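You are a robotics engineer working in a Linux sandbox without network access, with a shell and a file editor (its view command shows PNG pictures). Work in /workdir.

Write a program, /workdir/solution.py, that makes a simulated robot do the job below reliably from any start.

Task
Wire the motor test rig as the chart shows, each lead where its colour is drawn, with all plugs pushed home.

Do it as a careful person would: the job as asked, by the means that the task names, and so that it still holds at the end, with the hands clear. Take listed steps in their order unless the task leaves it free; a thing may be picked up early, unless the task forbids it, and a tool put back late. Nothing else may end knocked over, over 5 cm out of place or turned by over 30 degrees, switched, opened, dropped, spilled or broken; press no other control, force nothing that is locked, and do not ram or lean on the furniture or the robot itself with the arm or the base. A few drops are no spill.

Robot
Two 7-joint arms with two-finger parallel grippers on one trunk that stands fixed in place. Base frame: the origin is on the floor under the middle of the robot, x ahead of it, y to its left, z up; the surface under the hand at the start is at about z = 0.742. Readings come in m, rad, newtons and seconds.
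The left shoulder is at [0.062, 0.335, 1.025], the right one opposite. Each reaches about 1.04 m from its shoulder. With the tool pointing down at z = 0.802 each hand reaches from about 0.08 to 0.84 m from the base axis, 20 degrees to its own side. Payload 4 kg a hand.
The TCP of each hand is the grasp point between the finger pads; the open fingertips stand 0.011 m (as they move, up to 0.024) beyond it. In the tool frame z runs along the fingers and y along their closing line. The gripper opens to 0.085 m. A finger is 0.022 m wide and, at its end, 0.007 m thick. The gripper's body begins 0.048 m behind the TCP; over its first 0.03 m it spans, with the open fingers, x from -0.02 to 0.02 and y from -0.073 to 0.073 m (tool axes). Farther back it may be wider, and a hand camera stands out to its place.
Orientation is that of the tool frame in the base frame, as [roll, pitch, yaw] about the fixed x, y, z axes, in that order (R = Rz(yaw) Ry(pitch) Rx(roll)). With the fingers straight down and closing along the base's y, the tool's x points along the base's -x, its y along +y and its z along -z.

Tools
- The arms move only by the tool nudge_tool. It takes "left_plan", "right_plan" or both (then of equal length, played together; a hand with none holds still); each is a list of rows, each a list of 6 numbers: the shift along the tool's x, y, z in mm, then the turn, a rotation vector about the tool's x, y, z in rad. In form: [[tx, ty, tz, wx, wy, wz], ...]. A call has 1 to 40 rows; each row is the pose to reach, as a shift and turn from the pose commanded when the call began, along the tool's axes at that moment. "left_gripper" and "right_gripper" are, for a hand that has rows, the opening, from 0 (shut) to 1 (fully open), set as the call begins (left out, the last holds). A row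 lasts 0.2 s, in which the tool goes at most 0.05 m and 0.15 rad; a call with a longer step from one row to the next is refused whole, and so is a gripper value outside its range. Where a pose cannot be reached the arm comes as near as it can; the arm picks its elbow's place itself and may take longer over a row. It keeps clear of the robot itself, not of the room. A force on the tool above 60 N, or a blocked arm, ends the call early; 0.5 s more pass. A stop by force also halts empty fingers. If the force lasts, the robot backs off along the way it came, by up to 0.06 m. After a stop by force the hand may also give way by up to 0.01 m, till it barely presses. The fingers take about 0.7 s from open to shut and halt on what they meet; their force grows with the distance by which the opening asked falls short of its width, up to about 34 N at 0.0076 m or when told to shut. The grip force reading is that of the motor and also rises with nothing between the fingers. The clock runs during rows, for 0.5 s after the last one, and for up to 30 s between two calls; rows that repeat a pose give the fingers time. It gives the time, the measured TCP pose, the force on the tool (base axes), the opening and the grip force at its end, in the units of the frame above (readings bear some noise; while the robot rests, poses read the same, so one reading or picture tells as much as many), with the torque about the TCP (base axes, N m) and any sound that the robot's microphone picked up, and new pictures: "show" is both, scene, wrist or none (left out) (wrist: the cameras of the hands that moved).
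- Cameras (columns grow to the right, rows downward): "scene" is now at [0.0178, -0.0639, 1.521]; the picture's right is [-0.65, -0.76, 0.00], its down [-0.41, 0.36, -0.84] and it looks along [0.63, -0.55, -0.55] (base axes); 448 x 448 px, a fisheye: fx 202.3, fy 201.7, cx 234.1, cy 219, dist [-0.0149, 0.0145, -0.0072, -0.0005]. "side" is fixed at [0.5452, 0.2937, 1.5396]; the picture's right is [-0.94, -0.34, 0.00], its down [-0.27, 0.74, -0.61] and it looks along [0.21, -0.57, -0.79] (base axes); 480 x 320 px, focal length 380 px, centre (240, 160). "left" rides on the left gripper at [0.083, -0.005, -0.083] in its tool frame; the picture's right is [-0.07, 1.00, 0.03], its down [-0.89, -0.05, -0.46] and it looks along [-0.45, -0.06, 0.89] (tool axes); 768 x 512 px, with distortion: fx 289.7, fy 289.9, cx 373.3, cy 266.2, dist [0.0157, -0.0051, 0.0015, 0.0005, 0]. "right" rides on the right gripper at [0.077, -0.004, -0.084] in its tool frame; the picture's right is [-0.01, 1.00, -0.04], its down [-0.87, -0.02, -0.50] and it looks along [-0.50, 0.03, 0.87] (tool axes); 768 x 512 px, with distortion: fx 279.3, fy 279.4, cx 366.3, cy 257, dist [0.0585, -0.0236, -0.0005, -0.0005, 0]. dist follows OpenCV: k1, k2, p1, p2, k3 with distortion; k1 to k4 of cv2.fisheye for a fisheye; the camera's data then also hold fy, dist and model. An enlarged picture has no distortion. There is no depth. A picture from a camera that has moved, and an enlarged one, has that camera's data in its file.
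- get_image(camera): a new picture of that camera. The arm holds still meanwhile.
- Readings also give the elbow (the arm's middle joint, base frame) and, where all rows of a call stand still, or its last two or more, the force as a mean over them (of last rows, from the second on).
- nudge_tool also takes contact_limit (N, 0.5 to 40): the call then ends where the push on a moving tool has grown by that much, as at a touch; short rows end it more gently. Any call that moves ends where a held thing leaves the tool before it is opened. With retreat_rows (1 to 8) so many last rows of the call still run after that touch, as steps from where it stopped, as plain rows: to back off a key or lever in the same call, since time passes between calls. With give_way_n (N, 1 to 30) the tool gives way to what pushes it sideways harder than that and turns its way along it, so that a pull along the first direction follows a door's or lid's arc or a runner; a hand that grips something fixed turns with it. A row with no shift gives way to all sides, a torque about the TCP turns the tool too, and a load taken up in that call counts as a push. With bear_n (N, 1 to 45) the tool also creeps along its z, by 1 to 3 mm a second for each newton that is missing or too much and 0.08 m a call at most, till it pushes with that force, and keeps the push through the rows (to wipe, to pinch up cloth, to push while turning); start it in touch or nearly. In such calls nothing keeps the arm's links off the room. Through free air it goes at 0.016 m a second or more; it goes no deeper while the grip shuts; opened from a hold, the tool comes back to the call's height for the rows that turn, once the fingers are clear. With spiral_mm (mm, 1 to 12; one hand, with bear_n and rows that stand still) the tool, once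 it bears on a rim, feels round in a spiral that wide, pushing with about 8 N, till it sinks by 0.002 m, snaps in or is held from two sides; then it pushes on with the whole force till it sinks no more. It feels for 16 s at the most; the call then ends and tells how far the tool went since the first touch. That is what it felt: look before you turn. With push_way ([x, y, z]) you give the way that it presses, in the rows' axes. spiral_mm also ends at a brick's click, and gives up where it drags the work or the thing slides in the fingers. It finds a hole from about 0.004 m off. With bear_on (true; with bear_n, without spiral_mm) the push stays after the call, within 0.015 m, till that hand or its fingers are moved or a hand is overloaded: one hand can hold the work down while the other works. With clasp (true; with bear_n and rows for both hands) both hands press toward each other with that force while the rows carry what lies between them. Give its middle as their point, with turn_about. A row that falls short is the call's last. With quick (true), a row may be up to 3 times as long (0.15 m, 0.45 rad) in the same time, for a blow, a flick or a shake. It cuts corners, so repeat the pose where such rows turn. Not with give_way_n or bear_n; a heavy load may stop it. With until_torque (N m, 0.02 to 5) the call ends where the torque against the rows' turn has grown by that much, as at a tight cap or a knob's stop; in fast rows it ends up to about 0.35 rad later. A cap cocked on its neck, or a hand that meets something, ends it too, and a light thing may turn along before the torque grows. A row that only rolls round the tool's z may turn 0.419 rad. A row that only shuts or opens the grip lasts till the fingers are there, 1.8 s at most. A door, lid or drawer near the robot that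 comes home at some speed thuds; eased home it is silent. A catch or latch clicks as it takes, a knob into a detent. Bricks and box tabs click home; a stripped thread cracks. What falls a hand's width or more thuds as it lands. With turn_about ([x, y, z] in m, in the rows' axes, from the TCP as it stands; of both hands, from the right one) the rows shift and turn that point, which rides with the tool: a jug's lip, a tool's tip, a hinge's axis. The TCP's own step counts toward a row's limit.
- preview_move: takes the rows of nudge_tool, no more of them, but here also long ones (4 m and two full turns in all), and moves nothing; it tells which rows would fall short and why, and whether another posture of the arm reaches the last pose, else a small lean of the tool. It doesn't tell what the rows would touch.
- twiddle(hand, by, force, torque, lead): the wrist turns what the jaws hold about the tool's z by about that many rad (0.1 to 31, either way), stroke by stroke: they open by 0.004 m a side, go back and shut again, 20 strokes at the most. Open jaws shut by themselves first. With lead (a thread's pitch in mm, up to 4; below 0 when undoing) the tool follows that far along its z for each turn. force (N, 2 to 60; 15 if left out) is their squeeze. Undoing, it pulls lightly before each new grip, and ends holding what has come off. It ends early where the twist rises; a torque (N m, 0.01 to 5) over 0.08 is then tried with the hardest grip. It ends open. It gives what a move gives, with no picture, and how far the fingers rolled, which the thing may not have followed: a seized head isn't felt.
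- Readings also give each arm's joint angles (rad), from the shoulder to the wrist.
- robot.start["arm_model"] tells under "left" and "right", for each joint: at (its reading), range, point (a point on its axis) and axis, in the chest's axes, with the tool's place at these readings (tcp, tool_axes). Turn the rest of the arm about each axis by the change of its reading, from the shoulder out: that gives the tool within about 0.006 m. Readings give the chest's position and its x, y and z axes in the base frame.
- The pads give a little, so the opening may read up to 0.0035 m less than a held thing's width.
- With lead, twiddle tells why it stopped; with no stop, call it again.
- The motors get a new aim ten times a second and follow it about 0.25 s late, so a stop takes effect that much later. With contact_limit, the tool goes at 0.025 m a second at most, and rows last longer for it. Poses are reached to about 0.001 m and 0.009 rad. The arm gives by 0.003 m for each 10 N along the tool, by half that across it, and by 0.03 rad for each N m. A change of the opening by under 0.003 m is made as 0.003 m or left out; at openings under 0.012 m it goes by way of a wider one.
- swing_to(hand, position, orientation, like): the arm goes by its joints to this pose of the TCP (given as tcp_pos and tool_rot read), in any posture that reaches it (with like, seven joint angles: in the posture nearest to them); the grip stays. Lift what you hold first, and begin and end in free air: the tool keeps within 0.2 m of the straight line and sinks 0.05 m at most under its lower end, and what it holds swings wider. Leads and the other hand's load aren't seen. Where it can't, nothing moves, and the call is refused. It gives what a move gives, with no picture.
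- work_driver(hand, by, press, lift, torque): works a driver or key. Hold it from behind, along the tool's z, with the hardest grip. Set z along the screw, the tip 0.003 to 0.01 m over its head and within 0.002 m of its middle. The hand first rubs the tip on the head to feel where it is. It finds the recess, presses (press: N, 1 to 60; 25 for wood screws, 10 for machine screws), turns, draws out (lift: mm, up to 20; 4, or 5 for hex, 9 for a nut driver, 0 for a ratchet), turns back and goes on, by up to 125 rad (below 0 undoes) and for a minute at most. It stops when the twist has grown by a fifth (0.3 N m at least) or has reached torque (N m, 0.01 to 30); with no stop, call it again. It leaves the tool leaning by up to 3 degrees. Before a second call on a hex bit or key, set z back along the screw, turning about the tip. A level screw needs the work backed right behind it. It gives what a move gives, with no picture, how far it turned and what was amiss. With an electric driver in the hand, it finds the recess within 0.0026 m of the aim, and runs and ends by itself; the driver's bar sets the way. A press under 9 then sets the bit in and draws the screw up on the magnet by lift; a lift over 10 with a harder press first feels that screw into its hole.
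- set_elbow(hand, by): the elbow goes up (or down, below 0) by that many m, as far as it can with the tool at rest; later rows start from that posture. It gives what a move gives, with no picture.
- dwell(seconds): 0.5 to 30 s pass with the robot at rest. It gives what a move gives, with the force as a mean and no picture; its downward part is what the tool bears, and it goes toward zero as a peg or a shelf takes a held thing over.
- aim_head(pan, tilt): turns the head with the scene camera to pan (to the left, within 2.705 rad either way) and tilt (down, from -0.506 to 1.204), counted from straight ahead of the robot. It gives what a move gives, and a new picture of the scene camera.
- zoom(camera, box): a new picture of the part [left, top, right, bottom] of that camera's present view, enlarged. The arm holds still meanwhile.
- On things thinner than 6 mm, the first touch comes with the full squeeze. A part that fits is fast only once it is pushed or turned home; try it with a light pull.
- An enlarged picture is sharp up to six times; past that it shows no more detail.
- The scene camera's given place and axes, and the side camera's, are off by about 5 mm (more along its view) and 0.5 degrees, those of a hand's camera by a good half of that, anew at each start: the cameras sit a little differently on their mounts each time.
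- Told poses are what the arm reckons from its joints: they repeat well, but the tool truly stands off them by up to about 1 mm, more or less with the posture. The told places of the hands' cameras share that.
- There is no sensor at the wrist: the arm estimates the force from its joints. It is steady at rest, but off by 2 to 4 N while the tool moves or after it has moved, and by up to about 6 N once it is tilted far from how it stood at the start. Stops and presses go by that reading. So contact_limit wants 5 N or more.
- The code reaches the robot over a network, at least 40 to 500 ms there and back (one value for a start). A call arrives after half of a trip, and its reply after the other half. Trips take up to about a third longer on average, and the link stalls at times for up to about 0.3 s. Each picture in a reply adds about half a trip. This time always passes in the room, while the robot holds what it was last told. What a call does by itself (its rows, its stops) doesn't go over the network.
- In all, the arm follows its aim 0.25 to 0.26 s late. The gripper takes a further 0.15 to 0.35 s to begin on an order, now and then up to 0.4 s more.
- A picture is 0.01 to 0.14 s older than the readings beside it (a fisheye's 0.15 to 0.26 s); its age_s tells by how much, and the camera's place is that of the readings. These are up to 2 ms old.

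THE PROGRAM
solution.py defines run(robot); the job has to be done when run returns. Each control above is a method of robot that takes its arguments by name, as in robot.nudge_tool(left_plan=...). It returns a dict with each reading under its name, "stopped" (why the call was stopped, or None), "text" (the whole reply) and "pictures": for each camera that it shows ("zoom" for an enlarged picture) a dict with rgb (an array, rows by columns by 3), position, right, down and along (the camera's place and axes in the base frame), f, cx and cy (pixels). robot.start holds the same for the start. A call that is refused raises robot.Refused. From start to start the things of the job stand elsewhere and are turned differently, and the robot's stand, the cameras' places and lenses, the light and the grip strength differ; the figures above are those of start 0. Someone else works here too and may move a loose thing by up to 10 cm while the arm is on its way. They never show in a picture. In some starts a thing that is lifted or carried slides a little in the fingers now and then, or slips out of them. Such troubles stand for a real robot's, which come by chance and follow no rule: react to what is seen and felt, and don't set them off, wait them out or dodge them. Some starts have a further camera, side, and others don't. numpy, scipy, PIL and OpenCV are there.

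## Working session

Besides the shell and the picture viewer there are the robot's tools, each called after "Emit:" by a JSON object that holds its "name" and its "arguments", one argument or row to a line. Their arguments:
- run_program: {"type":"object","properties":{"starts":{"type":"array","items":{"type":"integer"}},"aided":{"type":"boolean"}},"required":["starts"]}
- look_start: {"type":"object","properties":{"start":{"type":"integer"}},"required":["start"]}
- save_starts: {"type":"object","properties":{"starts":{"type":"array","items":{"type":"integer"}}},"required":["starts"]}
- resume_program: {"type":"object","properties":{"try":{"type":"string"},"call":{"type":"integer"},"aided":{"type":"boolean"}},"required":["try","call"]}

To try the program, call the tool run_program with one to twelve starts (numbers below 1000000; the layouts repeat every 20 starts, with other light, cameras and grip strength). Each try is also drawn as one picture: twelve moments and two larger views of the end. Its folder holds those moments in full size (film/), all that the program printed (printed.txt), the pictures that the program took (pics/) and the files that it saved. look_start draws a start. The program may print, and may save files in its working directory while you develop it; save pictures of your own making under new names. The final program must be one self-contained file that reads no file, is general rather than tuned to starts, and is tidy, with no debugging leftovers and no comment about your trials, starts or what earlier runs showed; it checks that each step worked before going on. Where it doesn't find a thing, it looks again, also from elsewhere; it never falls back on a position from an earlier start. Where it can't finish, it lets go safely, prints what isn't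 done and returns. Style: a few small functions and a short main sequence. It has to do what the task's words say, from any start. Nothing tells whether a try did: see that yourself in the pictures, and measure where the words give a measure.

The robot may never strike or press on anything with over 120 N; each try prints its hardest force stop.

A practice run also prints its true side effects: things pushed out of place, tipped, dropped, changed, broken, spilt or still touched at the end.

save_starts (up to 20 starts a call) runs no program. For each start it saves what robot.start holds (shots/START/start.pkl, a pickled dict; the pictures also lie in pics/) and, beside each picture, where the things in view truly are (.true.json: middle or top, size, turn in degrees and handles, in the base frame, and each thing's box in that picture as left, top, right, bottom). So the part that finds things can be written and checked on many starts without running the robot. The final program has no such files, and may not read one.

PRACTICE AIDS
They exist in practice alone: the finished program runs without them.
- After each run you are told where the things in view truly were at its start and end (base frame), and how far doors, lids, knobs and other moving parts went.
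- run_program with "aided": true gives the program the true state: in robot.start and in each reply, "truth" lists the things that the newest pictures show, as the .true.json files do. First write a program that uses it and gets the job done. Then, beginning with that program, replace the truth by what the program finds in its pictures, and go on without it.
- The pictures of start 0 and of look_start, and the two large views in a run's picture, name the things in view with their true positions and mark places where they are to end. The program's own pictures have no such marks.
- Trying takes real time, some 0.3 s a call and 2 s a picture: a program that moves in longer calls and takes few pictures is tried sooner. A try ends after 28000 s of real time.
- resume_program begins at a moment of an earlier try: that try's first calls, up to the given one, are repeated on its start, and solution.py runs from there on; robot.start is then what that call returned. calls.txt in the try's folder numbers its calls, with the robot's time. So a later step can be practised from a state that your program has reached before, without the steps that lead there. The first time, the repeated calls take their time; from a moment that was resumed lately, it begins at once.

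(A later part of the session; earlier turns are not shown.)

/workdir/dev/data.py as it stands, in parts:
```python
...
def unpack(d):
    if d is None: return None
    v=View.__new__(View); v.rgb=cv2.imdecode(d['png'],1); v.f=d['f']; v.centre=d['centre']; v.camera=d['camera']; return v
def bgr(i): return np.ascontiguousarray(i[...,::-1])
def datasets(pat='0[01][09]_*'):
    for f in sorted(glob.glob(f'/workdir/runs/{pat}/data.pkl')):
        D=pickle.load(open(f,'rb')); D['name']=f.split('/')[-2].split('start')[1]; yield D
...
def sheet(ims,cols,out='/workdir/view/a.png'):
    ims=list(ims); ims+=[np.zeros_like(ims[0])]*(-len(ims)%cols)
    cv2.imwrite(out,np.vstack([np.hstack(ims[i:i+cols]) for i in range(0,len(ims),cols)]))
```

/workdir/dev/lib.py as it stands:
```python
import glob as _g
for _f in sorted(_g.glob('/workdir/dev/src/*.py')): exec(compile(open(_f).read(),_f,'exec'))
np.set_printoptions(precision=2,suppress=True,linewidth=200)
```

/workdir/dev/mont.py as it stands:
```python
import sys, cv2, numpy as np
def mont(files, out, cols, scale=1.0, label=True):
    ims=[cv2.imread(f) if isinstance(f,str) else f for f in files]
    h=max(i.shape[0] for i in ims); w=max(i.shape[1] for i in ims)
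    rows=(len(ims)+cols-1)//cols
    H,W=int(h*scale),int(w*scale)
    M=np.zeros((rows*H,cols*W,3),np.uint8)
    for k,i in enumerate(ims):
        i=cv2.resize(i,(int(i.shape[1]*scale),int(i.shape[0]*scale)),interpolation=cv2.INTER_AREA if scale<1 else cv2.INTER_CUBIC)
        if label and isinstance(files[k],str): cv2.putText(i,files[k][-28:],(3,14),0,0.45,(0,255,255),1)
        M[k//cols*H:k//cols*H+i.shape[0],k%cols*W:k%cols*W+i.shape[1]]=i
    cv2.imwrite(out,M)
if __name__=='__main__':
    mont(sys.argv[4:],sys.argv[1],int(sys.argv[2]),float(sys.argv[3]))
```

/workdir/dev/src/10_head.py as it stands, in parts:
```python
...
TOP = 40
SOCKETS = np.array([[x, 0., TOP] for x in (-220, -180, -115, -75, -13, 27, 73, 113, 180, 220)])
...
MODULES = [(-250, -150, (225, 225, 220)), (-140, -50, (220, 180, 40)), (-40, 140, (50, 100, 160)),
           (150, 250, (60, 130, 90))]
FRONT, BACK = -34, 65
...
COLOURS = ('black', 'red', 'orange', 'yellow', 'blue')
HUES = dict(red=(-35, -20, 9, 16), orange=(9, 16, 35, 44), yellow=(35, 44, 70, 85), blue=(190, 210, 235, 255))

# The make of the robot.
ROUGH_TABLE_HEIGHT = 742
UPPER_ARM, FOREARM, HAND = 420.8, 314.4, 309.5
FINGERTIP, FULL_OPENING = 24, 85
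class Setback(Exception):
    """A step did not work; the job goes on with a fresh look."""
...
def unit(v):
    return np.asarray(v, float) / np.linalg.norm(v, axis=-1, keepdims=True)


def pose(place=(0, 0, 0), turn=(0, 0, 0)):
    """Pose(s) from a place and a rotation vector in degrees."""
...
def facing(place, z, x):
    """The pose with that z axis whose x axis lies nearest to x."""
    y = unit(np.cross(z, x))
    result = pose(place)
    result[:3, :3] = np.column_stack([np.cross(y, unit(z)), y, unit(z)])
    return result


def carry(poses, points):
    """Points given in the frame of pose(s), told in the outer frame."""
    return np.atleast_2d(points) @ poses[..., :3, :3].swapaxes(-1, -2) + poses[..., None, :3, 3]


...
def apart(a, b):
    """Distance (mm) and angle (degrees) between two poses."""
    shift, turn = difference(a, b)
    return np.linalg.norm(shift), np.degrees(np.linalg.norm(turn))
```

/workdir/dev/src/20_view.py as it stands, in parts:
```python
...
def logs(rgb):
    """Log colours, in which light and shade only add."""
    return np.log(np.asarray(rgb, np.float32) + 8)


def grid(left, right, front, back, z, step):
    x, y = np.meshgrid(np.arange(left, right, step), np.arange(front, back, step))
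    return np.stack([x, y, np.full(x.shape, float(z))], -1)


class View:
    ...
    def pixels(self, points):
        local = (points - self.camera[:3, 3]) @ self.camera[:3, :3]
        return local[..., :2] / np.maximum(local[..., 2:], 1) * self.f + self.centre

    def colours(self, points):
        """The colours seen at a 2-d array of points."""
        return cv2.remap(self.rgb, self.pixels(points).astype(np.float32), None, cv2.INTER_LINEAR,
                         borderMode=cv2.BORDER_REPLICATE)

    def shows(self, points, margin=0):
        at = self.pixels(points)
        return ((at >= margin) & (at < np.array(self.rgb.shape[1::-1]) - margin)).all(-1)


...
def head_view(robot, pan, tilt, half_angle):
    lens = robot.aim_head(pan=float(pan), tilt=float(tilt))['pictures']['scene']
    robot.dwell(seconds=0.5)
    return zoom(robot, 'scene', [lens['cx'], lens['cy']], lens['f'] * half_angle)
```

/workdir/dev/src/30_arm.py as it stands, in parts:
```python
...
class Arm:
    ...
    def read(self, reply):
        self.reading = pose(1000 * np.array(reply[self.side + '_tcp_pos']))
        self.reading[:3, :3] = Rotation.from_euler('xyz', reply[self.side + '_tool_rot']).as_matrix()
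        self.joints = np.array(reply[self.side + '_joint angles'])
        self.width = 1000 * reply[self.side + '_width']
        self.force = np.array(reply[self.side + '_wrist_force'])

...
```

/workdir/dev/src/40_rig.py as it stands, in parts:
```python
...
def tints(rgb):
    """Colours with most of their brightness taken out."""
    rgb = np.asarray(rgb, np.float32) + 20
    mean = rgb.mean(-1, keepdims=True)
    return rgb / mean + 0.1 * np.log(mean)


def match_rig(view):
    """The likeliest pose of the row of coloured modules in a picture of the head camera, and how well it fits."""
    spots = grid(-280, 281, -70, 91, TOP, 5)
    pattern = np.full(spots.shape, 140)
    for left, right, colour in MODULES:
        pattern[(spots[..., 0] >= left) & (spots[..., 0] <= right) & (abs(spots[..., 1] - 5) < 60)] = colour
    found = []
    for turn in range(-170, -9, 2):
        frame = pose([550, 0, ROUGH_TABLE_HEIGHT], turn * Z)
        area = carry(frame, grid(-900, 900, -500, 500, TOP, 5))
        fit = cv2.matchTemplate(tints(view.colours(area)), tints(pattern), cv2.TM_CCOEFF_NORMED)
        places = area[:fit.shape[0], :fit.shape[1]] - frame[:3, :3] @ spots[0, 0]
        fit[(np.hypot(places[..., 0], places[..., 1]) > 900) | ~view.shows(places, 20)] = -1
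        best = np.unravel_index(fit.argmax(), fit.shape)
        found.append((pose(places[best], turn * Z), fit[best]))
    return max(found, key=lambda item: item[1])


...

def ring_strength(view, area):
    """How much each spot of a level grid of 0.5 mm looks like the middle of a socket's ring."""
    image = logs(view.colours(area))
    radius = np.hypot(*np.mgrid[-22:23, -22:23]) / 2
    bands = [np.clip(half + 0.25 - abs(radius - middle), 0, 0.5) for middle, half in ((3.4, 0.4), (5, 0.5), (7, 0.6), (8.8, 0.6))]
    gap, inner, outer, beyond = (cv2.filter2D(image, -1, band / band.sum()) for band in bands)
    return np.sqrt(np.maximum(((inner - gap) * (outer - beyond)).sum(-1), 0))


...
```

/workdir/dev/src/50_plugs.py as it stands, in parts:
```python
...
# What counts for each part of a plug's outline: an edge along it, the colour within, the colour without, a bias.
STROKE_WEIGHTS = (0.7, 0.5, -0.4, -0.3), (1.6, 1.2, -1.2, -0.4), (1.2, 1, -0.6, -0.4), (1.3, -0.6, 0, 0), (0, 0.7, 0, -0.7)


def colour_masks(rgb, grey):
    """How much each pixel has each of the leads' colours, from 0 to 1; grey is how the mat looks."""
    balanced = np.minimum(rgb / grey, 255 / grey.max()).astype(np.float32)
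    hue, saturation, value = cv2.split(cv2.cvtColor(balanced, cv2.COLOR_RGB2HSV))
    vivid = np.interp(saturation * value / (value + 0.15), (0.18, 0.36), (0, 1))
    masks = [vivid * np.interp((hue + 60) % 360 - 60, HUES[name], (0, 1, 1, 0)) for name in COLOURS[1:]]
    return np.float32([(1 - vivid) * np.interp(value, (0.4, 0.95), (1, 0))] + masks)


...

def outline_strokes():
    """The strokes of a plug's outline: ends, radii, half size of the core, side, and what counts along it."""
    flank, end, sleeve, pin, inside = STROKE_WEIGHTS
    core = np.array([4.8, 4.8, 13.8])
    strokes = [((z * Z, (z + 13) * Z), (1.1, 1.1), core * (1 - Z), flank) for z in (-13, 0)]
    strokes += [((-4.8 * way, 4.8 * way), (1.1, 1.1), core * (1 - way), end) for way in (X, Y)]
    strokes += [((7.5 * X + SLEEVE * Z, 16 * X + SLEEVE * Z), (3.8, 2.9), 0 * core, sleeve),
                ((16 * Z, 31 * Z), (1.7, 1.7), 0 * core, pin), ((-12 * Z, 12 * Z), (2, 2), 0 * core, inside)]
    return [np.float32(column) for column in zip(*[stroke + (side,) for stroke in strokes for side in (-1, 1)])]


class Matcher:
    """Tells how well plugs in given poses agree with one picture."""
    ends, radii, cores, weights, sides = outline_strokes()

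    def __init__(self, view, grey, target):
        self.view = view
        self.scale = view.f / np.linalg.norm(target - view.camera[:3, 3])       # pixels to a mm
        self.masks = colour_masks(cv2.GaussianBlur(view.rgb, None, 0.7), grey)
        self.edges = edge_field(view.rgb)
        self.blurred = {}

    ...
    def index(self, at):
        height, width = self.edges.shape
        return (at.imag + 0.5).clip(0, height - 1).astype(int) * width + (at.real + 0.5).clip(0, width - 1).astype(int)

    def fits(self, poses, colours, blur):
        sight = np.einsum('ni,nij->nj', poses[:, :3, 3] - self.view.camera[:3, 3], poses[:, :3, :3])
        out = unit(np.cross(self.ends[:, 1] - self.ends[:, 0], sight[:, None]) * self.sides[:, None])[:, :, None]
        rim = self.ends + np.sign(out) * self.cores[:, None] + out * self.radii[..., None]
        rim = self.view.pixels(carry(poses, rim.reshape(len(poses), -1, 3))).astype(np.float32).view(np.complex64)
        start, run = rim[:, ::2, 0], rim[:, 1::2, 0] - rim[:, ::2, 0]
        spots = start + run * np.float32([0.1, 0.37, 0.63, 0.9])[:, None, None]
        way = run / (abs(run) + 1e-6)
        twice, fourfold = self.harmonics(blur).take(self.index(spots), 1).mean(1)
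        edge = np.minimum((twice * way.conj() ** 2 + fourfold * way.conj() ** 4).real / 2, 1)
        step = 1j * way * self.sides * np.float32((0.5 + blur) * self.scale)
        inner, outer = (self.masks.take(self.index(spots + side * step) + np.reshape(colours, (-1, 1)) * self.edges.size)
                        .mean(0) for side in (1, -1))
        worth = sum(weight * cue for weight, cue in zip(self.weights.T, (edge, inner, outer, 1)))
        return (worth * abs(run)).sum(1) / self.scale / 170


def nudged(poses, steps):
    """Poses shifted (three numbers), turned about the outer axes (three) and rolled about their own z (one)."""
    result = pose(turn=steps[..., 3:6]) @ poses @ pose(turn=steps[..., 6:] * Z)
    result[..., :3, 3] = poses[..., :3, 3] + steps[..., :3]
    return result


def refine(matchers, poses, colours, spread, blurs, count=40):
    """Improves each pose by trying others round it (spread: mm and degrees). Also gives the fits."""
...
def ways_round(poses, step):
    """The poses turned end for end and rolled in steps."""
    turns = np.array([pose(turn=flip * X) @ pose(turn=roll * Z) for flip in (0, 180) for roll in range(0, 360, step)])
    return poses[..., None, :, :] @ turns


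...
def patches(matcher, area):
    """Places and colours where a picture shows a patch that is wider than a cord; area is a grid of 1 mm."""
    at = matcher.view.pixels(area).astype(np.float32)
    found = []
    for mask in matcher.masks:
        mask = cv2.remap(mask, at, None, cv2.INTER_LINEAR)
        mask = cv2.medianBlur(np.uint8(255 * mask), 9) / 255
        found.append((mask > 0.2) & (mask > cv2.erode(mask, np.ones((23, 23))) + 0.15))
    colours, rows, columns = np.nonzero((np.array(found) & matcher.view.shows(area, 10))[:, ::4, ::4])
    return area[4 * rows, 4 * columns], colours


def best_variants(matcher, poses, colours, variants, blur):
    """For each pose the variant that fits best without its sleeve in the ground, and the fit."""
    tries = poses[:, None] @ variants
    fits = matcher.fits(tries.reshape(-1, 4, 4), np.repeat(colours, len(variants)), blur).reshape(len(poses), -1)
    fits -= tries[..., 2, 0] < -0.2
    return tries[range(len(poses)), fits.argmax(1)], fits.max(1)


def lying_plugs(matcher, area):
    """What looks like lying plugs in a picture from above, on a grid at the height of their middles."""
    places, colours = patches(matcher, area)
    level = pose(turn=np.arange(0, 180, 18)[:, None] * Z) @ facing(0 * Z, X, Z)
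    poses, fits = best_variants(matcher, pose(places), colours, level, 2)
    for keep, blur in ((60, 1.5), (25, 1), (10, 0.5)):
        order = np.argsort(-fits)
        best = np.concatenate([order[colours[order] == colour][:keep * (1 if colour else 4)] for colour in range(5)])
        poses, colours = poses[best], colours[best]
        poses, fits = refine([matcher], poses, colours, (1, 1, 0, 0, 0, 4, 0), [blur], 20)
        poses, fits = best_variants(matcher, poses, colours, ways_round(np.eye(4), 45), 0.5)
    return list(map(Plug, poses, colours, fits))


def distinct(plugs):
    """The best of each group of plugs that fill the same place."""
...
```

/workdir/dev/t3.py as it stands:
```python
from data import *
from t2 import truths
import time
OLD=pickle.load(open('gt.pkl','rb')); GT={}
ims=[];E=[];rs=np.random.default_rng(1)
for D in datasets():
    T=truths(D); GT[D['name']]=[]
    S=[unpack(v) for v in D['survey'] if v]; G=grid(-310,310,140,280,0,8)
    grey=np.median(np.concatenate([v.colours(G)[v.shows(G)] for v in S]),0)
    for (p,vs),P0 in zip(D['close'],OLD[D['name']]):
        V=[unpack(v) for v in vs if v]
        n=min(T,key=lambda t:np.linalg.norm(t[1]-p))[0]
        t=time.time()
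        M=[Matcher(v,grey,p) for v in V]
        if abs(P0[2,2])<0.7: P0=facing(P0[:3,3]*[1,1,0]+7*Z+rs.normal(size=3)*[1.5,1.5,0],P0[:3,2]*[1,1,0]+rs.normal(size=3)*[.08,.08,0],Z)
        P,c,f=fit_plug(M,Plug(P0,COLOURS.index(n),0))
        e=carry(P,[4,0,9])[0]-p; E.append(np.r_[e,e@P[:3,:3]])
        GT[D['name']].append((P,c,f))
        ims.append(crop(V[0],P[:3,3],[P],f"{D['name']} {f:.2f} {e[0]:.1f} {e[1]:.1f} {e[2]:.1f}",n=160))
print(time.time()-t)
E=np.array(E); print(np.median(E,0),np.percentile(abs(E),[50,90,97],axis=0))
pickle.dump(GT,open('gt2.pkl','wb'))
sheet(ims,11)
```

View /workdir/view/a.png

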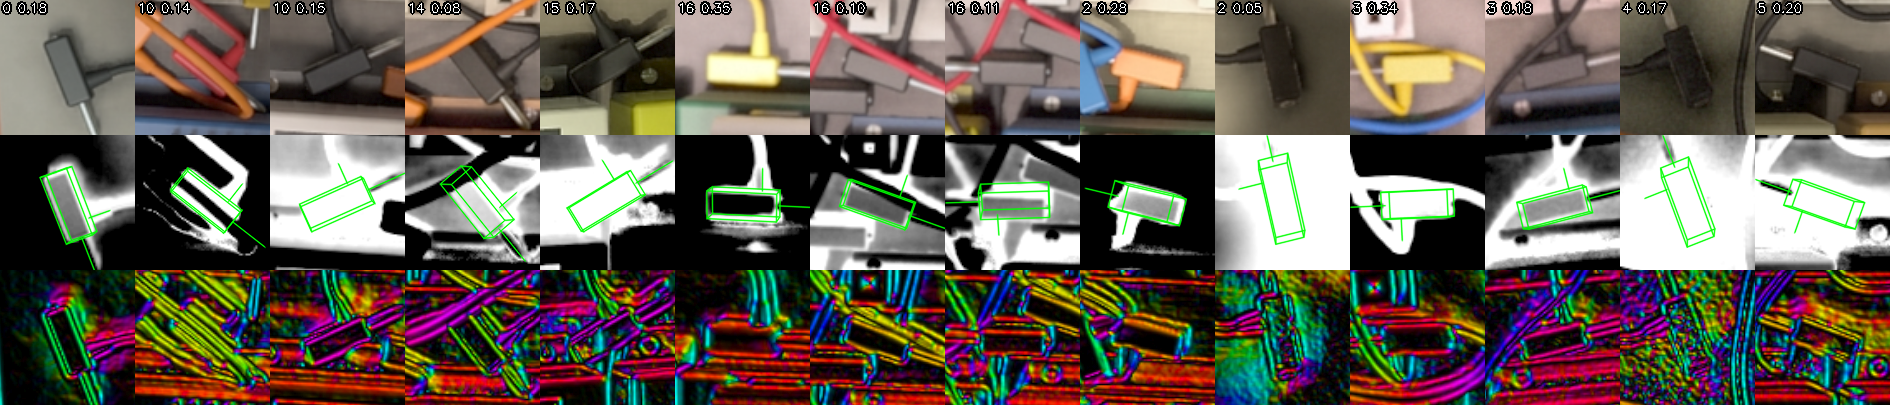

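```bash
cd /workdir/dev && python3 - <<'E'
p='/workdir/dev/src/50_plugs.py'; s=open(p).read()
a=s.index("def colour_masks("); b=s.index("def outline_strokes(")
s=s[:a]+'''def colour_masks(rgb, grey, reach):
    """How much each pixel has each of the leads' colours. Black is what is darker than its surroundings within reach."""
    curves = np.dstack([np.interp(range(256), (0, level, 255), (0, 1, 255 / grey.mean())) for level in grey])
    hue, saturation, value = cv2.split(cv2.cvtColor(cv2.LUT(rgb, np.float32(curves)), cv2.COLOR_RGB2HSV))
    vivid = ramp(saturation * value / np.sqrt(value + 0.1), 0.17, 0.3)
    hue = (hue + 60) % 360 - 60
    masks = [vivid * ramp(hue, *HUES[name][:2]) * ramp(hue, *HUES[name][:1:-1]) for name in COLOURS[1:]]
    around = cv2.morphologyEx(value.clip(0.2, 1.1), cv2.MORPH_CLOSE, np.ones((2 * int(reach) + 1,) * 2))
    return np.float32([(1 - vivid) * ramp(value / around, 0.95, 0.4)] + masks)


def edge_field(rgb):
    """The sharp edges of a picture, as complex numbers whose angle is twice that of the edge."""
    detail = cv2.GaussianBlur(logs(rgb), None, EP[0]) - EP[3] * cv2.GaussianBlur(logs(rgb), None, 5)
    down, right = np.gradient(detail, axis=(0, 1))
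    field = ((down - 1j * right) ** 2).sum(-1)
    return field / (cv2.dilate(abs(field), np.ones((EP[1], EP[1]))) + EP[2])
EP=[0.9,3,0.0015,0]


'''+s[b:]
a=s.index("        worth = sum("); b=s.index("def nudged(")
s=s[:a]+'''        weights = STROKE_WEIGHTS[np.minimum(colours, 1)][..., self.parts.astype(int), :]
        cues = np.stack([edge, inner, outer, 1 + 0 * edge], -1) * abs(run)[..., None] / self.scale / 170
        self.cues = cues
        return (weights * cues).sum((1, 2))


'''+s[b:]
s=s.replace("ends, radii, cores, weights, sides","ends, radii, cores, parts, sides").replace("flank, end, sleeve, pin, inside = STROKE_WEIGHTS","flank, end, sleeve, pin, inside = range(5)")
s=s.replace("STROKE_WEIGHTS = (0.7","STROKE_WEIGHTS = np.float32(2*[[(0.7").replace("(0, 0.7, 0, -0.7)\n","(0, 0.7, 0, -0.7)]])\n")
s=s.replace("None, 0.7), grey)","None, 0.7), grey, 12 * self.scale)")
open(p,'w').write(s)
p='/workdir/dev/src/20_view.py'; s=open(p).read()
s=s.replace("def grid(",'''def ramp(values, zero, one):
    return np.clip((values - zero) / (one - zero), 0, 1)


def grid(''')
open(p,'w').write(s)
E
cat > t8.py <<'E'
# weights of the outline's parts from true and false candidates
from data import *
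import lib,sys
from scipy.optimize import minimize
cv2.setNumThreads(1)
GT=pickle.load(open('gt2.pkl','rb')); OLD=pickle.load(open('gt.pkl','rb'))
def half(v):
    v.rgb=cv2.GaussianBlur(cv2.resize(v.rgb,None,fx=.5,fy=.5,interpolation=cv2.INTER_AREA),None,0.5); v.rgb=np.uint8(np.clip(v.rgb+np.random.normal(size=v.rgb.shape)*1.2,0,255)); v.f/=2; v.centre=(v.centre+.5)/2-.5; return v
CASES=[]
for D in datasets():
    S=[unpack(v) for v in D['survey'] if v]; G=grid(-310,310,140,280,0,8)
    greys=[np.median(v.colours(G)[v.shows(G)],0) for v in S]
    T=[(P if np.linalg.norm(carry(P,[4,0,9])[0]-p)<4.5 else P0,c) for (P,c,f),P0,(p,vs) in zip(GT[D['name']],OLD[D['name']],D['close'])]
    if D['name']=='8': T.append((facing([22,75,8],[1,-.1,0],Y),3))
    for v,x,g in zip(S,(-240,0,240),greys): CASES.append((v,g,np.array([x,150,0]),grid(x-150,x+150,-60,350,7,1),T))
    for (p,vs),(P,c) in zip(D['close'],T):
        if c==0:
            for v in vs: CASES.append((half(unpack(v)),greys[0 if p[0]<-120 else 1],p,grid(p[0]-90,p[0]+90,p[1]-60,p[1]+60,7,1),T))
def feats(M,P,c):
    M.fits(P,c,0.5); return np.stack([M.cues[:,M.parts==k].sum(1) for k in range(5)],1)
def gather(only):
    pos=[];neg=[];found=[]
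    for v,g,t,A,T in CASES:
        if only and v.rgb.shape[0]<400: continue
        A[(abs(A[...,0])<250)&(A[...,1]>FRONT)&(A[...,1]<BACK),2]=46
        M=Matcher(v,g,t)
        if only: M.masks[0]=0
        else: M.masks[1:]=0
        K=distinct([k for k in lying_plugs(M,A)])
        for k in K[:15]:
            if all(np.linalg.norm(v.pixels(k.pose[:3,3])-v.pixels(P[:3,3]))>14*M.scale for P,c in T if c==k.colour): neg.append(feats(M,k.pose[None],k.colour)[0])
        for P,c in T:
            if min(c,1)==only and abs(P[2,2])<.7 and v.shows(carry(P,[[0,0,-17],[0,0,33],[16,0,7]])).all() and A[0,0,0]+15<P[0,3]<A[0,-1,0]-15:
                Q,f=refine([M],P[None],c,(.7,.7,0,0,0,3,0),(.7,.5,.5)); pos.append(feats(M,Q,c)[0])
                found.append(max([k.fit for k in K if apart(k.pose,P)[0]<9]+[-9]))
    return np.array(pos),np.array(neg),np.array(found)
only=int(sys.argv[1]); lib.EP[:]=eval(sys.argv[2]); NEG=[]; W0=STROKE_WEIGHTS[only].copy()
for it in range(3):
    pos,neg,found=gather(only); NEG.append(neg); W=STROKE_WEIGHTS[only]
    sp,sn=(pos*W).sum((1,2)),(neg*W).sum((1,2))
    print(sys.argv[1:],len(pos),'pos',np.percentile(sp,[3,10,25,50]),'found',np.percentile(found,[3,10,25,50]),'neg top',np.sort(sn)[[-1,-5,-20,-60]],'above 20th',(sp>np.sort(sn)[-20]).mean().round(2),(found>np.sort(sn)[-20]).mean().round(2))
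    N=np.concatenate(NEG)
    def loss(w):
        w=w.reshape(5,4); return np.logaddexp(0,-15*((pos*w).sum((1,2))-.3)).mean()+8*np.logaddexp(0,15*((N*w).sum((1,2))-.3)).mean()+0.02*((w-W0)**2).sum()
    STROKE_WEIGHTS[only]=minimize(loss,W.ravel().astype(float)).x.reshape(5,4)
print(STROKE_WEIGHTS[only].round(1).ravel())
E
export OMP_NUM_THREADS=1 OPENBLAS_NUM_THREADS=1
(python3 t8.py 0 "[0.9,3,0.0015,0]"; python3 t8.py 0 "[0.9,5,0.001,1]";python3 t8.py 1 "[0.9,3,0.0015,1]") > /tmp/o1 2>&1 &
(python3 t8.py 0 "[0.9,3,0.0015,1]"; python3 t8.py 0 "[0.7,3,0.0005,1]";python3 t8.py 0 "[0.9,3,0.005,1]") > /tmp/o2 2>&1; wait; cat /tmp/o1 /tmp/o2
```

```text
['0', '[0.9,3,0.0015,0]'] 73 pos [-0.01  0.07  0.16  0.26] found [-9.   -9.   -9.    0.24] neg top [0.34 0.31 0.27 0.22] above 20th 0.48 0.41
['0', '[0.9,3,0.0015,0]'] 73 pos [0.15 0.28 0.36 0.47] found [-9.   -9.    0.25  0.4 ] neg top [0.55 0.46 0.35 0.3 ] above 20th 0.75 0.6
['0', '[0.9,3,0.0015,0]'] 73 pos [0.12 0.21 0.31 0.42] found [-9.   -9.    0.23  0.37] neg top [0.34 0.3  0.25 0.17] above 20th 0.86 0.7
[ 1.2  0.9  0.1 -0.5  1.7  1.9 -1.3 -0.6  2.1  2.  -0.8  0.2  1.5 -1.   0.8 -0.6 -0.7 -0.1 -0.4 -0.9]
['0', '[0.9,5,0.001,1]'] 73 pos [-0.03  0.01  0.12  0.22] found [-9.   -9.   -9.    0.18] neg top [0.28 0.26 0.22 0.19] above 20th 0.49 0.42
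['0', '[0.9,5,0.001,1]'] 73 pos [0.15 0.28 0.35 0.44] found [-9.   -9.    0.27  0.43] neg top [0.47 0.44 0.37 0.31] above 20th 0.73 0.59
['0', '[0.9,5,0.001,1]'] 73 pos [0.12 0.21 0.29 0.39] found [-9.   -9.    0.22  0.39] neg top [0.36 0.28 0.25 0.18] above 20th 0.84 0.74
[ 1.2  1.   0.1 -0.6  1.6  2.1 -1.4 -0.7  2.1  2.2 -0.7  0.4  1.2 -1.   0.8 -0.5 -0.4  0.1 -0.4 -1. ]
['1', '[0.9,3,0.0015,1]'] 86 pos [0.25 0.35 0.47 0.56] found [0.19 0.33 0.45 0.56] neg top [0.34 0.3  0.25 0.21] above 20th 0.97 0.94
['1', '[0.9,3,0.0015,1]'] 86 pos [0.13 0.37 0.45 0.58] found [0.29 0.35 0.44 0.56] neg top [0.33 0.2  0.17 0.12] above 20th 0.95 0.99
['1', '[0.9,3,0.0015,1]'] 86 pos [0.15 0.33 0.44 0.55] found [0.22 0.33 0.44 0.56] neg top [0.25 0.17 0.11 0.06] above 20th 0.97 0.99
[ 1.4  0.7 -0.1 -0.5  1.5  1.1 -2.2 -0.9  1.6  1.5 -1.5 -0.1  1.2 -0.4 -0.1 -0.1 -0.3  0.5  0.2 -0.9]
['0', '[0.9,3,0.0015,1]'] 73 pos [-0.01  0.06  0.16  0.26] found [-9.   -9.   -9.    0.24] neg top [0.33 0.28 0.25 0.22] above 20th 0.51 0.47
['0', '[0.9,3,0.0015,1]'] 73 pos [0.14 0.29 0.37 0.47] found [-9.    0.15  0.3   0.41] neg top [0.56 0.47 0.42 0.35] above 20th 0.63 0.49
['0', '[0.9,3,0.0015,1]'] 73 pos [0.1  0.22 0.31 0.42] found [-9.   -7.17  0.25  0.4 ] neg top [0.37 0.31 0.23 0.17] above 20th 0.88 0.78
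[ 1.1  0.9  0.1 -0.6  1.8  2.1 -1.3 -0.7  2.1  2.2 -0.7  0.3  1.2 -1.   0.7 -0.5 -0.1  0.  -0.4 -1. ]
['0', '[0.7,3,0.0005,1]'] 73 pos [0.   0.05 0.13 0.25] found [-9.  -9.  -9.   0.2] neg top [0.3  0.29 0.25 0.21] above 20th 0.47 0.42
['0', '[0.7,3,0.0005,1]'] 73 pos [0.13 0.27 0.38 0.47] found [-9.   -9.    0.3   0.42] neg top [0.48 0.45 0.39 0.34] above 20th 0.7 0.56
['0', '[0.7,3,0.0005,1]'] 73 pos [0.08 0.2  0.31 0.42] found [-9.   -7.21  0.24  0.4 ] neg top [0.37 0.31 0.24 0.18] above 20th 0.88 0.74
[ 1.   0.9  0.1 -0.6  1.9  2.1 -1.3 -0.7  1.9  2.1 -0.7  0.4  1.1 -1.1  0.9 -0.4 -0.   0.1 -0.4 -1. ]
['0', '[0.9,3,0.005,1]'] 73 pos [-0.02  0.06  0.13  0.25] found [-9.   -9.    0.09  0.21] neg top [0.31 0.27 0.21 0.19] above 20th 0.6 0.49
['0', '[0.9,3,0.005,1]'] 73 pos [0.18 0.29 0.38 0.47] found [-9.    0.13  0.33  0.43] neg top [0.56 0.46 0.39 0.34] above 20th 0.68 0.59
['0', '[0.9,3,0.005,1]'] 73 pos [0.09 0.23 0.31 0.42] found [-9.   -7.17  0.27  0.39] neg top [0.37 0.29 0.22 0.17] above 20th 0.89 0.79
[ 1.2  0.8  0.2 -0.6  1.9  2.  -1.3 -0.7  2.2  2.2 -0.6  0.2  1.5 -0.9  0.6 -0.5 -0.4  0.  -0.3 -1. ]
```

```bash
cd /workdir/dev && python3 - <<'E'
import re
p='/workdir/dev/src/50_plugs.py'; s=open(p).read()
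s=re.sub(r"STROKE_WEIGHTS = .*\n","STROKE_WEIGHTS = np.float32(2*[[(1.3, 0.8, 0, -0.55), (1.7, 1.7, -1.7, -0.7), (2, 2, -1.2, 0), (1.4, -0.8, 0.3, -0.3), (-0.3, 0.2, 0, -0.9)]])\n",s)
s=s.replace("""        poses, colours = poses[best], colours[best]
        poses, fits = refine([matcher], poses, colours, (1, 1, 0, 0, 0, 4, 0), [blur], 20)
        poses, fits = best_variants(matcher, poses, colours, ways_round(np.eye(4), 45), 0.5)
""","""        colours = colours[best]
        poses, fits = best_variants(matcher, poses[best], colours, ways_round(np.eye(4), 45), blurs[0])
        poses, fits = refine([matcher], poses, colours, (1, 1, 0, 0, 0, 4, 0), blurs, 20)
""").replace("for keep, blur in ((60, 1.5), (25, 1), (10, 0.5)):","for keep, blurs in ((70, [1.5]), (20, [1]), (8, [0.7, 0.5])):").replace("mask = cv2.medianBlur(np.uint8(255 * mask), 9) / 255","mask = cv2.blur(mask, (11, 11))").replace("(mask > 0.2) & (mask > cv2.erode(mask, np.ones((23, 23))) + 0.15)","(mask > (0.45 if found else 0.2)) & (mask > cv2.erode(mask, np.ones((23, 23))) + 0.12)")
open(p,'w').write(s)
E
export OMP_NUM_THREADS=1 OPENBLAS_NUM_THREADS=1
(time python3 t8.py 0 "[0.9,3,0.003,1]") > /tmp/o1 2>&1 &
(time python3 t8.py 1 "[0.9,3,0.003,1]") > /tmp/o2 2>&1; wait; cat /tmp/o1 /tmp/o2; sed -i 's/^EP=.*/EP=[0.9,3,0.003,1]/' src/50_plugs.py; python3 t6.py & python3 t3.py; wait
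```

```text
['0', '[0.9,3,0.003,1]'] 73 pos [0.02 0.13 0.22 0.34] found [-9.   -9.    0.18  0.34] neg top [0.35 0.27 0.22 0.16] above 20th 0.74 0.7
['0', '[0.9,3,0.003,1]'] 73 pos [0.04 0.18 0.27 0.41] found [-9.   -7.21  0.26  0.39] neg top [0.34 0.28 0.21 0.16] above 20th 0.88 0.82
['0', '[0.9,3,0.003,1]'] 73 pos [0.1  0.18 0.27 0.4 ] found [-9.    0.08  0.25  0.4 ] neg top [0.31 0.28 0.21 0.15] above 20th 0.88 0.82
[ 1.3  0.8  0.2 -0.7  2.   2.5 -1.6 -1.2  2.2  2.7 -1.   0.3  1.4 -1.1  0.8 -0.7 -0.3  0.  -0.3 -1. ]

real	0m42.710s
user	0m41.570s
sys	0m0.797s
['1', '[0.9,3,0.003,1]'] 86 pos [0.22 0.43 0.56 0.66] found [0.35 0.45 0.57 0.66] neg top [0.33 0.29 0.25 0.2 ] above 20th 0.97 0.99
['1', '[0.9,3,0.003,1]'] 86 pos [0.12 0.37 0.47 0.61] found [0.27 0.36 0.5  0.61] neg top [0.23 0.16 0.09 0.02] above 20th 0.97 0.99
['1', '[0.9,3,0.003,1]'] 86 pos [0.18 0.37 0.49 0.6 ] found [0.25 0.37 0.48 0.63] neg top [0.23 0.17 0.07 0.02] above 20th 0.97 0.99
[ 1.4  1.  -0.1 -0.6  1.5  1.6 -2.4 -1.   2.1  2.1 -2.  -0.   1.4 -0.7  0.2 -0.3 -0.4  0.3  0.  -1. ]

real	0m26.532s
user	0m25.813s
sys	0m0.529s
0 1.3 ora 0.69 blu 0.68 blu 0.62 yel 0.29 ora 0.82 yel 0.71 red 0.69 red 0.64 bla 0.58 bla 0.41
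1 1.3 yel 0.60 blu 0.57 ora 0.77 blu 0.44 ora 0.58 red 0.81 yel 0.60 bla 0.59 bla 0.68 red 0.68
10 1.2 blu 0.90 yel MISS[124. 122.  37.] yel 0.72 red 0.43 ora 0.55 blu 0.77 ora 0.71 bla MISS[-203.   80.    9.] bla 0.46 red 0.64
14 1.2 yel 0.71 yel 0.66 blu 0.51 blu 0.73 ora 0.68 red 0.60 bla MISS[-88.  91.   7.] ora 0.52 bla 0.52 red 0.77
15 1.3 yel 0.67 ora 0.84 blu 0.47 yel 0.65 ora 0.81 red 0.64 red 0.82 blu 0.79 bla 0.30 bla 0.46
16 1.1 yel 0.85 blu 0.74 yel 0.65 blu MISS[176. 122.  37.] red 0.85 bla MISS[-20.  99.   6.] ora 0.81 bla MISS[-39.  86.   8.] red 0.88 ora 1.00
2 1.2 yel 0.77 ora 0.44 blu 0.32 yel 0.81 red 0.97 ora 0.60 blu 0.79 bla 0.66 bla 0.29 red 0.80
3 1.2 yel 0.51 yel 0.41 blu 0.84 blu 0.79 bla 0.22 bla 0.34 red 0.70 red 0.68 ora 0.60 ora 0.66
4 0.9 blu MISS[316. 146.   4.] blu MISS[284.  70.   3.] yel MISS[164. 168.   6.] ora 0.43 red 0.81 red 0.46 yel 0.52 bla 0.19 bla 0.25 ora 0.63
5 1.2 blu 0.75 blu 0.82 yel 0.57 yel 0.40 ora 0.49 red 0.51 red 0.78 bla 0.38F bla 0.32 ora 0.80
8 1.2 blu 0.90 yel 0.68 red 0.85 blu 0.55 red 0.73 ora 0.55 ora 0.46 bla 0.16 bla 0.60
25
0.5419638156890869
[ 0.04 -0.01 -0.13 -0.12 -0.21  0.16] [[0.56 0.36 0.49 0.39 0.5  0.47]
 [1.29 0.96 1.53 1.25 1.52 1.11]
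 [2.09 1.18 2.18 1.87 2.32 1.53]]
```

```bash
cd /workdir/dev && cat > t9.py <<'E'
from data import *
import json,collections
R=collections.defaultdict(list)
for s in range(20):
    T={}
    for f in glob.glob(f'/workdir/shots/{s}/pics/*.true.json'):
        for t in json.load(open(f))['things']: T[(t['name'],tuple(t.get('centre',t.get('top'))))]=t
    if s==0: print([t for t in T.values() if 'rig' in t['name'] or 'chart' in t['name']])
    rig=[t for t in T.values() if 'rig' in t['name']]
    if not rig: print(s,'no rig'); continue
    rig=rig[0]; yaw=rig.get('turn',rig.get('yaw')); yaw=yaw if yaw<0 else yaw-180
    F=pose(1000*np.array(rig['centre']),yaw*Z)@pose([0,-15.5,-500*rig['size'][2]])
    for (n,c),t in T.items():
        if 'plug' not in n: R[n].append(np.r_[carry(np.linalg.inv(F),1000*np.array(c))[0],1000*np.array(t['size']),(t.get('turn',t.get('yaw',0))-yaw+90)%180-90])
for n,r in R.items():
    r=np.array(r)
    for part in ([r] if np.ptp(r[:,0])<300 else [r[r[:,0]<-250],r[r[:,0]>=-250]]):
        if len(part): print(n,len(part),part.min(0).round(),part.max(0).round())
sheet([bgr(unpack(D['chart']).rgb) for D in datasets()],4)
E
python3 t9.py
```

```text
[]
0 no rig
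1 no rig
2 no rig
3 no rig
4 no rig
5 no rig
6 no rig
7 no rig
8 no rig
9 no rig
10 no rig
11 no rig
12 no rig
13 no rig
14 no rig
15 no rig
16 no rig
17 no rig
18 no rig
19 no rig
```

View /workdir/view/a.png

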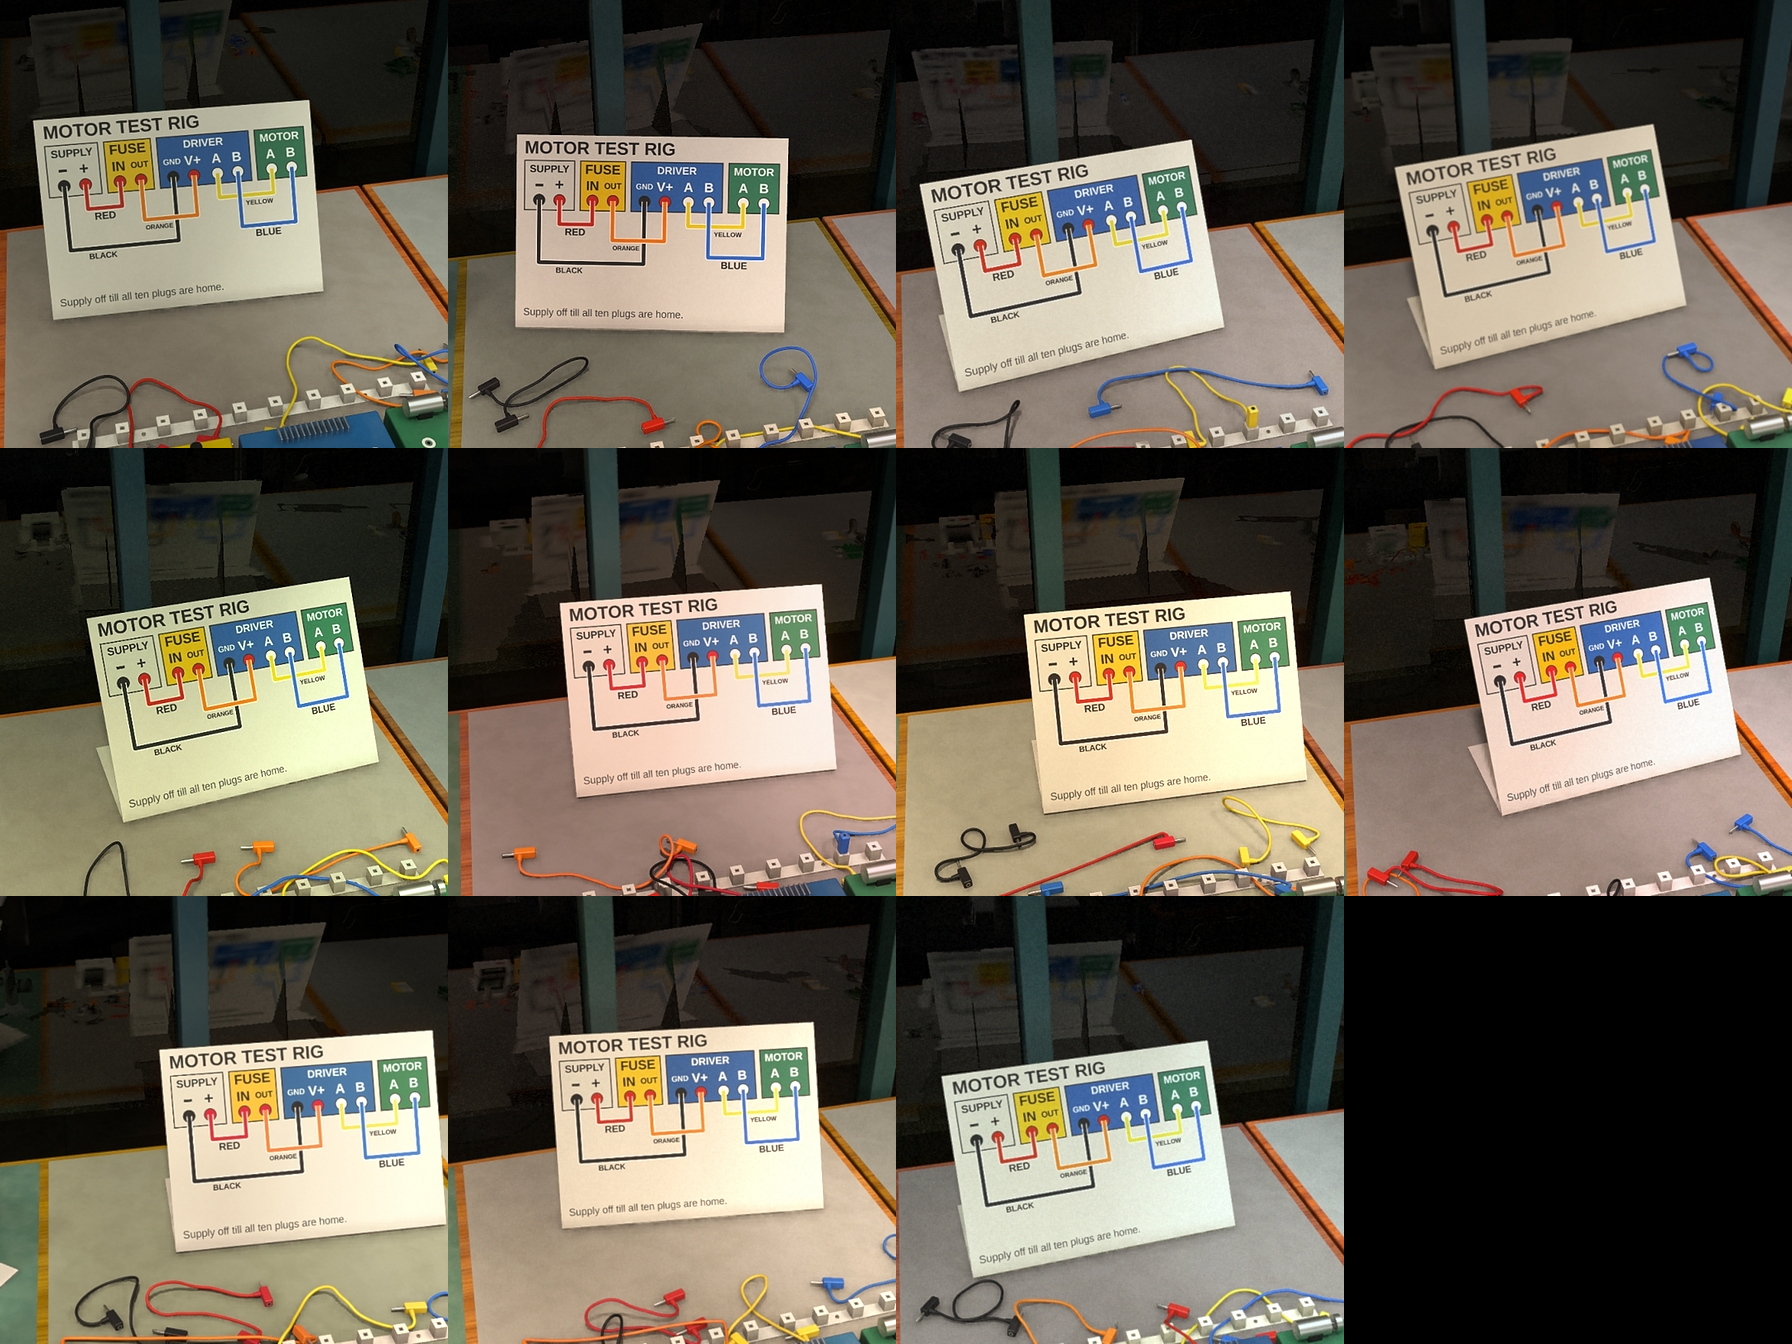

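```bash
cd /workdir/dev && python3 - <<'E'
p='/workdir/dev/src/40_rig.py'; s=open(p).read()
a=s.index("def match_rig("); b=s.index("def ring_strength(")
s=s[:a]+'''def match_modules(view, frames, background):
    """Seeks the row of coloured modules in the plane of each frame. Returns its likeliest pose and how well it fits."""
    spots = grid(-280, 281, -70, 91, TOP, 5)
    pattern = np.full(spots.shape, background)
    for left, right, colour in MODULES:
        pattern[(spots[..., 0] >= left) & (spots[..., 0] <= right) & (abs(spots[..., 1] - 5) < 60)] = colour
    found = []
    for frame in frames:
        area = carry(frame, grid(-900, 900, -400, 400, TOP, 5))
        fit = cv2.matchTemplate(tints(view.colours(area)), tints(pattern), cv2.TM_CCOEFF_NORMED)
        places = area[:fit.shape[0], :fit.shape[1]] - frame[:3, :3] @ spots[0, 0]
        fit[(np.linalg.norm((places - frame[:3, 3]) * [2, 1, 1], axis=-1) > 650) | ~view.shows(places, 20)] = -1
        best = np.unravel_index(fit.argmax(), fit.shape)
        found.append((pose(places[best] - frame[:3, 3]) @ frame, fit[best]))
    return max(found, key=lambda item: item[1])


def find_rig(robot):
    """The rough pose of the rig in the base frame, from the head camera."""
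    frames = pose([550, 0, ROUGH_TABLE_HEIGHT], np.outer(range(-170, -9, 2), Z))
    for least, tilt in ((0.65, 0.85), (0.45, 1)):
        for pan in (0, -0.6, 0.6):
            rig, fit = match_modules(head_view(robot, pan, tilt, 0.72), frames, 140)
            if fit > least:
                return rig
    raise Setback('the rig is not in sight')


def line_ink(view, drawing, socket):
    """The share of red, green and blue that the line drawn from a socket takes out of the paper."""
    strip = logs(view.colours(carry(drawing, socket + grid(-15, 16, -62, -50, 0, 1)))).mean(0)
    ink = np.median(strip, 0) - strip
    return unit(ink[ink.sum(1).argmax()] + 1e-6)


def read_chart(robot, rig):
    """The colour of the lead for each socket. The chart draws the modules to scale, with a line from each socket."""
    for aside, up in ((0, 130), (100, 180), (-100, 180), (0, 60)):
        x, y, z = carry(rig, [aside, 470, up])[0] - 1000 * robot.start['pictures']['scene']['position']
        view = head_view(robot, np.arctan2(y, x), np.arctan2(-z, np.hypot(x, y)), 0.29)
        frames = [view.camera @ pose(view.f / scale * Z, turn * Z) @ pose(turn=180 * X)
                  for scale in np.arange(0.41, 0.56, 0.02) for turn in range(-21, 13, 3)]
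        drawing, fit = match_modules(view, frames, 225)
        likeness = np.array([line_ink(view, drawing, socket) for socket in SOCKETS]) @ unit(INKS).repeat(2, 0).T
        sockets, plugs = linear_sum_assignment(likeness, maximize=True)
        if fit > 0.5 and likeness[sockets, plugs].min() > 0.9:
            return plugs // 2
    raise Setback('the chart could not be read')


'''+s[b:]
open(p,'w').write(s)
p='/workdir/dev/src/10_head.py'; s=open(p).read()
s=s.replace("\n\n# The make of the robot.","\nINKS = ((1, 1, 1), (0.1, 1, 1), (0, 0.45, 1), (0, 0.1, 1), (1, 0.55, 0.1))\n\n# The make of the robot.")
open(p,'w').write(s)
E
cat > t9.py <<'E'
from data import *
import time,json,collections
R=collections.defaultdict(list)
for D in datasets():
    view=unpack(D['chart']); t=time.time()
    frames = [view.camera @ pose(view.f / scale/1.075 * Z, turn * Z) @ pose(turn=180 * X) for scale in np.arange(0.41, 0.56, 0.02) for turn in range(-21, 13, 3)]
    drawing, fit = match_modules(view, frames, 225)
    I=np.array([line_ink(view, drawing, socket) for socket in SOCKETS])
    L = I @ unit(INKS).T
    print(D['name'],round(time.time()-t,1),round(fit,2),round(view.f/1.075/(np.linalg.inv(view.camera)@drawing)[2,3],2),L.argmax(1),L.max(1).min().round(3),I[[1,3,6,7]].ravel())
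    T={}
    for f in glob.glob(f'/workdir/shots/{D["name"]}/pics/*.true.json'):
        for t in json.load(open(f))['things']: T[(t['name'],tuple(t.get('centre',t.get('top'))))]=t
    for (n,c),t in T.items():
        if 'plug' not in n: R[n].append(np.r_[carry(np.linalg.inv(D['rig']),1000*np.array(c))[0],1000*np.array(t['size'])])
for n,r in R.items(): print(n,len(r),np.min(r,0).round(),np.max(r,0).round())
E
python3 t9.py
```

```text
0 1.7 0.78 0.45 [0 1 1 2 0 2 3 4 0 4] 0.92 [ 0.11  0.66  0.74 -0.01  0.35  0.94 -0.3  -0.16  0.94  0.89  0.46 -0.  ]Traceback (most recent call last):
  File "/workdir/dev/t9.py", line 15, in <module>
    if 'plug' not in n: R[n].append(np.r_[carry(np.linalg.inv(D['rig']),1000*np.array(c))[0],1000*np.array(t['size'])])
                                                                                                           ~^^^^^^^^
KeyError: 'size'
```

```bash
cd /workdir/dev && sed -i 's/    ink = np.median(strip, 0) - strip/    ink = np.maximum(np.median(strip, 0) - strip, 1e-3)/; s/return unit(ink\[ink.sum(1).argmax()\] + 1e-6)/return unit(ink[ink.max(1).argmax()])/' src/40_rig.py && sed -i "s/t\['size'\]/t.get('size',[0,0,0])/" t9.py && python3 t9.py
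```

```text
0 1.4 0.78 0.45 [0 1 1 2 0 2 3 4 3 4] 0.989 [0.11 0.66 0.74 0.   0.35 0.94 0.   0.   1.   0.89 0.46 0.  ]
1 1.5 0.78 0.41 [0 1 1 2 0 2 3 0 0 3] 0.964 [0.08 0.69 0.72 0.   0.31 0.95 0.   0.   1.   0.68 0.61 0.41]
10 1.5 0.8 0.45 [0 1 1 2 0 2 3 4 3 4] 0.995 [0.09 0.63 0.77 0.02 0.33 0.94 0.01 0.06 1.   0.83 0.54 0.09]
14 1.5 0.82 0.43 [0 1 1 2 0 2 3 4 3 4] 0.995 [0.11 0.66 0.75 0.02 0.39 0.92 0.   0.07 1.   0.82 0.56 0.13]
15 1.5 0.79 0.43 [0 1 1 2 0 2 3 4 3 4] 0.991 [0.   0.64 0.77 0.   0.28 0.96 0.   0.03 1.   0.87 0.49 0.08]
16 1.5 0.79 0.41 [4 1 1 2 0 2 3 4 1 0] 0.961 [0.11 0.72 0.68 0.04 0.44 0.9  0.   0.   1.   0.86 0.51 0.05]
2 1.4 0.79 0.43 [0 1 1 2 0 2 3 4 3 4] 0.993 [0.09 0.64 0.77 0.04 0.37 0.93 0.01 0.04 1.   0.81 0.57 0.15]
3 1.4 0.83 0.41 [0 1 1 2 0 2 3 4 3 4] 0.991 [0.02 0.71 0.71 0.   0.36 0.93 0.   0.   1.   0.88 0.48 0.  ]
4 1.3 0.79 0.45 [0 1 1 2 0 2 3 4 3 4] 0.994 [0.06 0.75 0.65 0.03 0.48 0.88 0.03 0.08 1.   0.84 0.52 0.16]
5 1.4 0.79 0.43 [0 1 1 2 0 2 3 4 3 4] 0.992 [0.13 0.66 0.74 0.05 0.4  0.91 0.03 0.07 1.   0.81 0.56 0.16]
8 1.4 0.8 0.43 [0 1 1 2 0 2 3 4 3 4] 0.994 [0.13 0.64 0.76 0.05 0.38 0.92 0.02 0.06 1.   0.83 0.55 0.12]
black lead 11 [-232.   73.    5.    0.    0.    0.] [-43. 271.  22.   0.   0.   0.]
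red lead 11 [-203.   50.    3.    0.    0.    0.] [ 80. 236.  36.   0.   0.   0.]
orange lead 11 [-284.  103.    3.    0.    0.    0.] [185. 177.  36.   0.   0.   0.]
yellow lead 11 [ 44. 110.   3.   0.   0.   0.] [226. 217.  19.   0.   0.   0.]
blue lead 11 [ 28. 115.   4.   0.   0.   0.] [276. 240.  29.   0.   0.   0.]
knurled nut 8 [-450.  -55.    6.   28.   28.   15.] [-378.    1.    8.   28.   28.   15.]
black detector 2 [-421.   25.   12.   45.   31.   24.] [-392.   55.   12.   45.   31.   24.]
crossbar 1 [-685.  -26.    9.  216.   28.   20.] [-685.  -26.    9.  216.   28.   20.]
square pillar 1 [-405.  146.   67.   20.   20.  126.] [-405.  146.   67.   20.   20.  126.]
```

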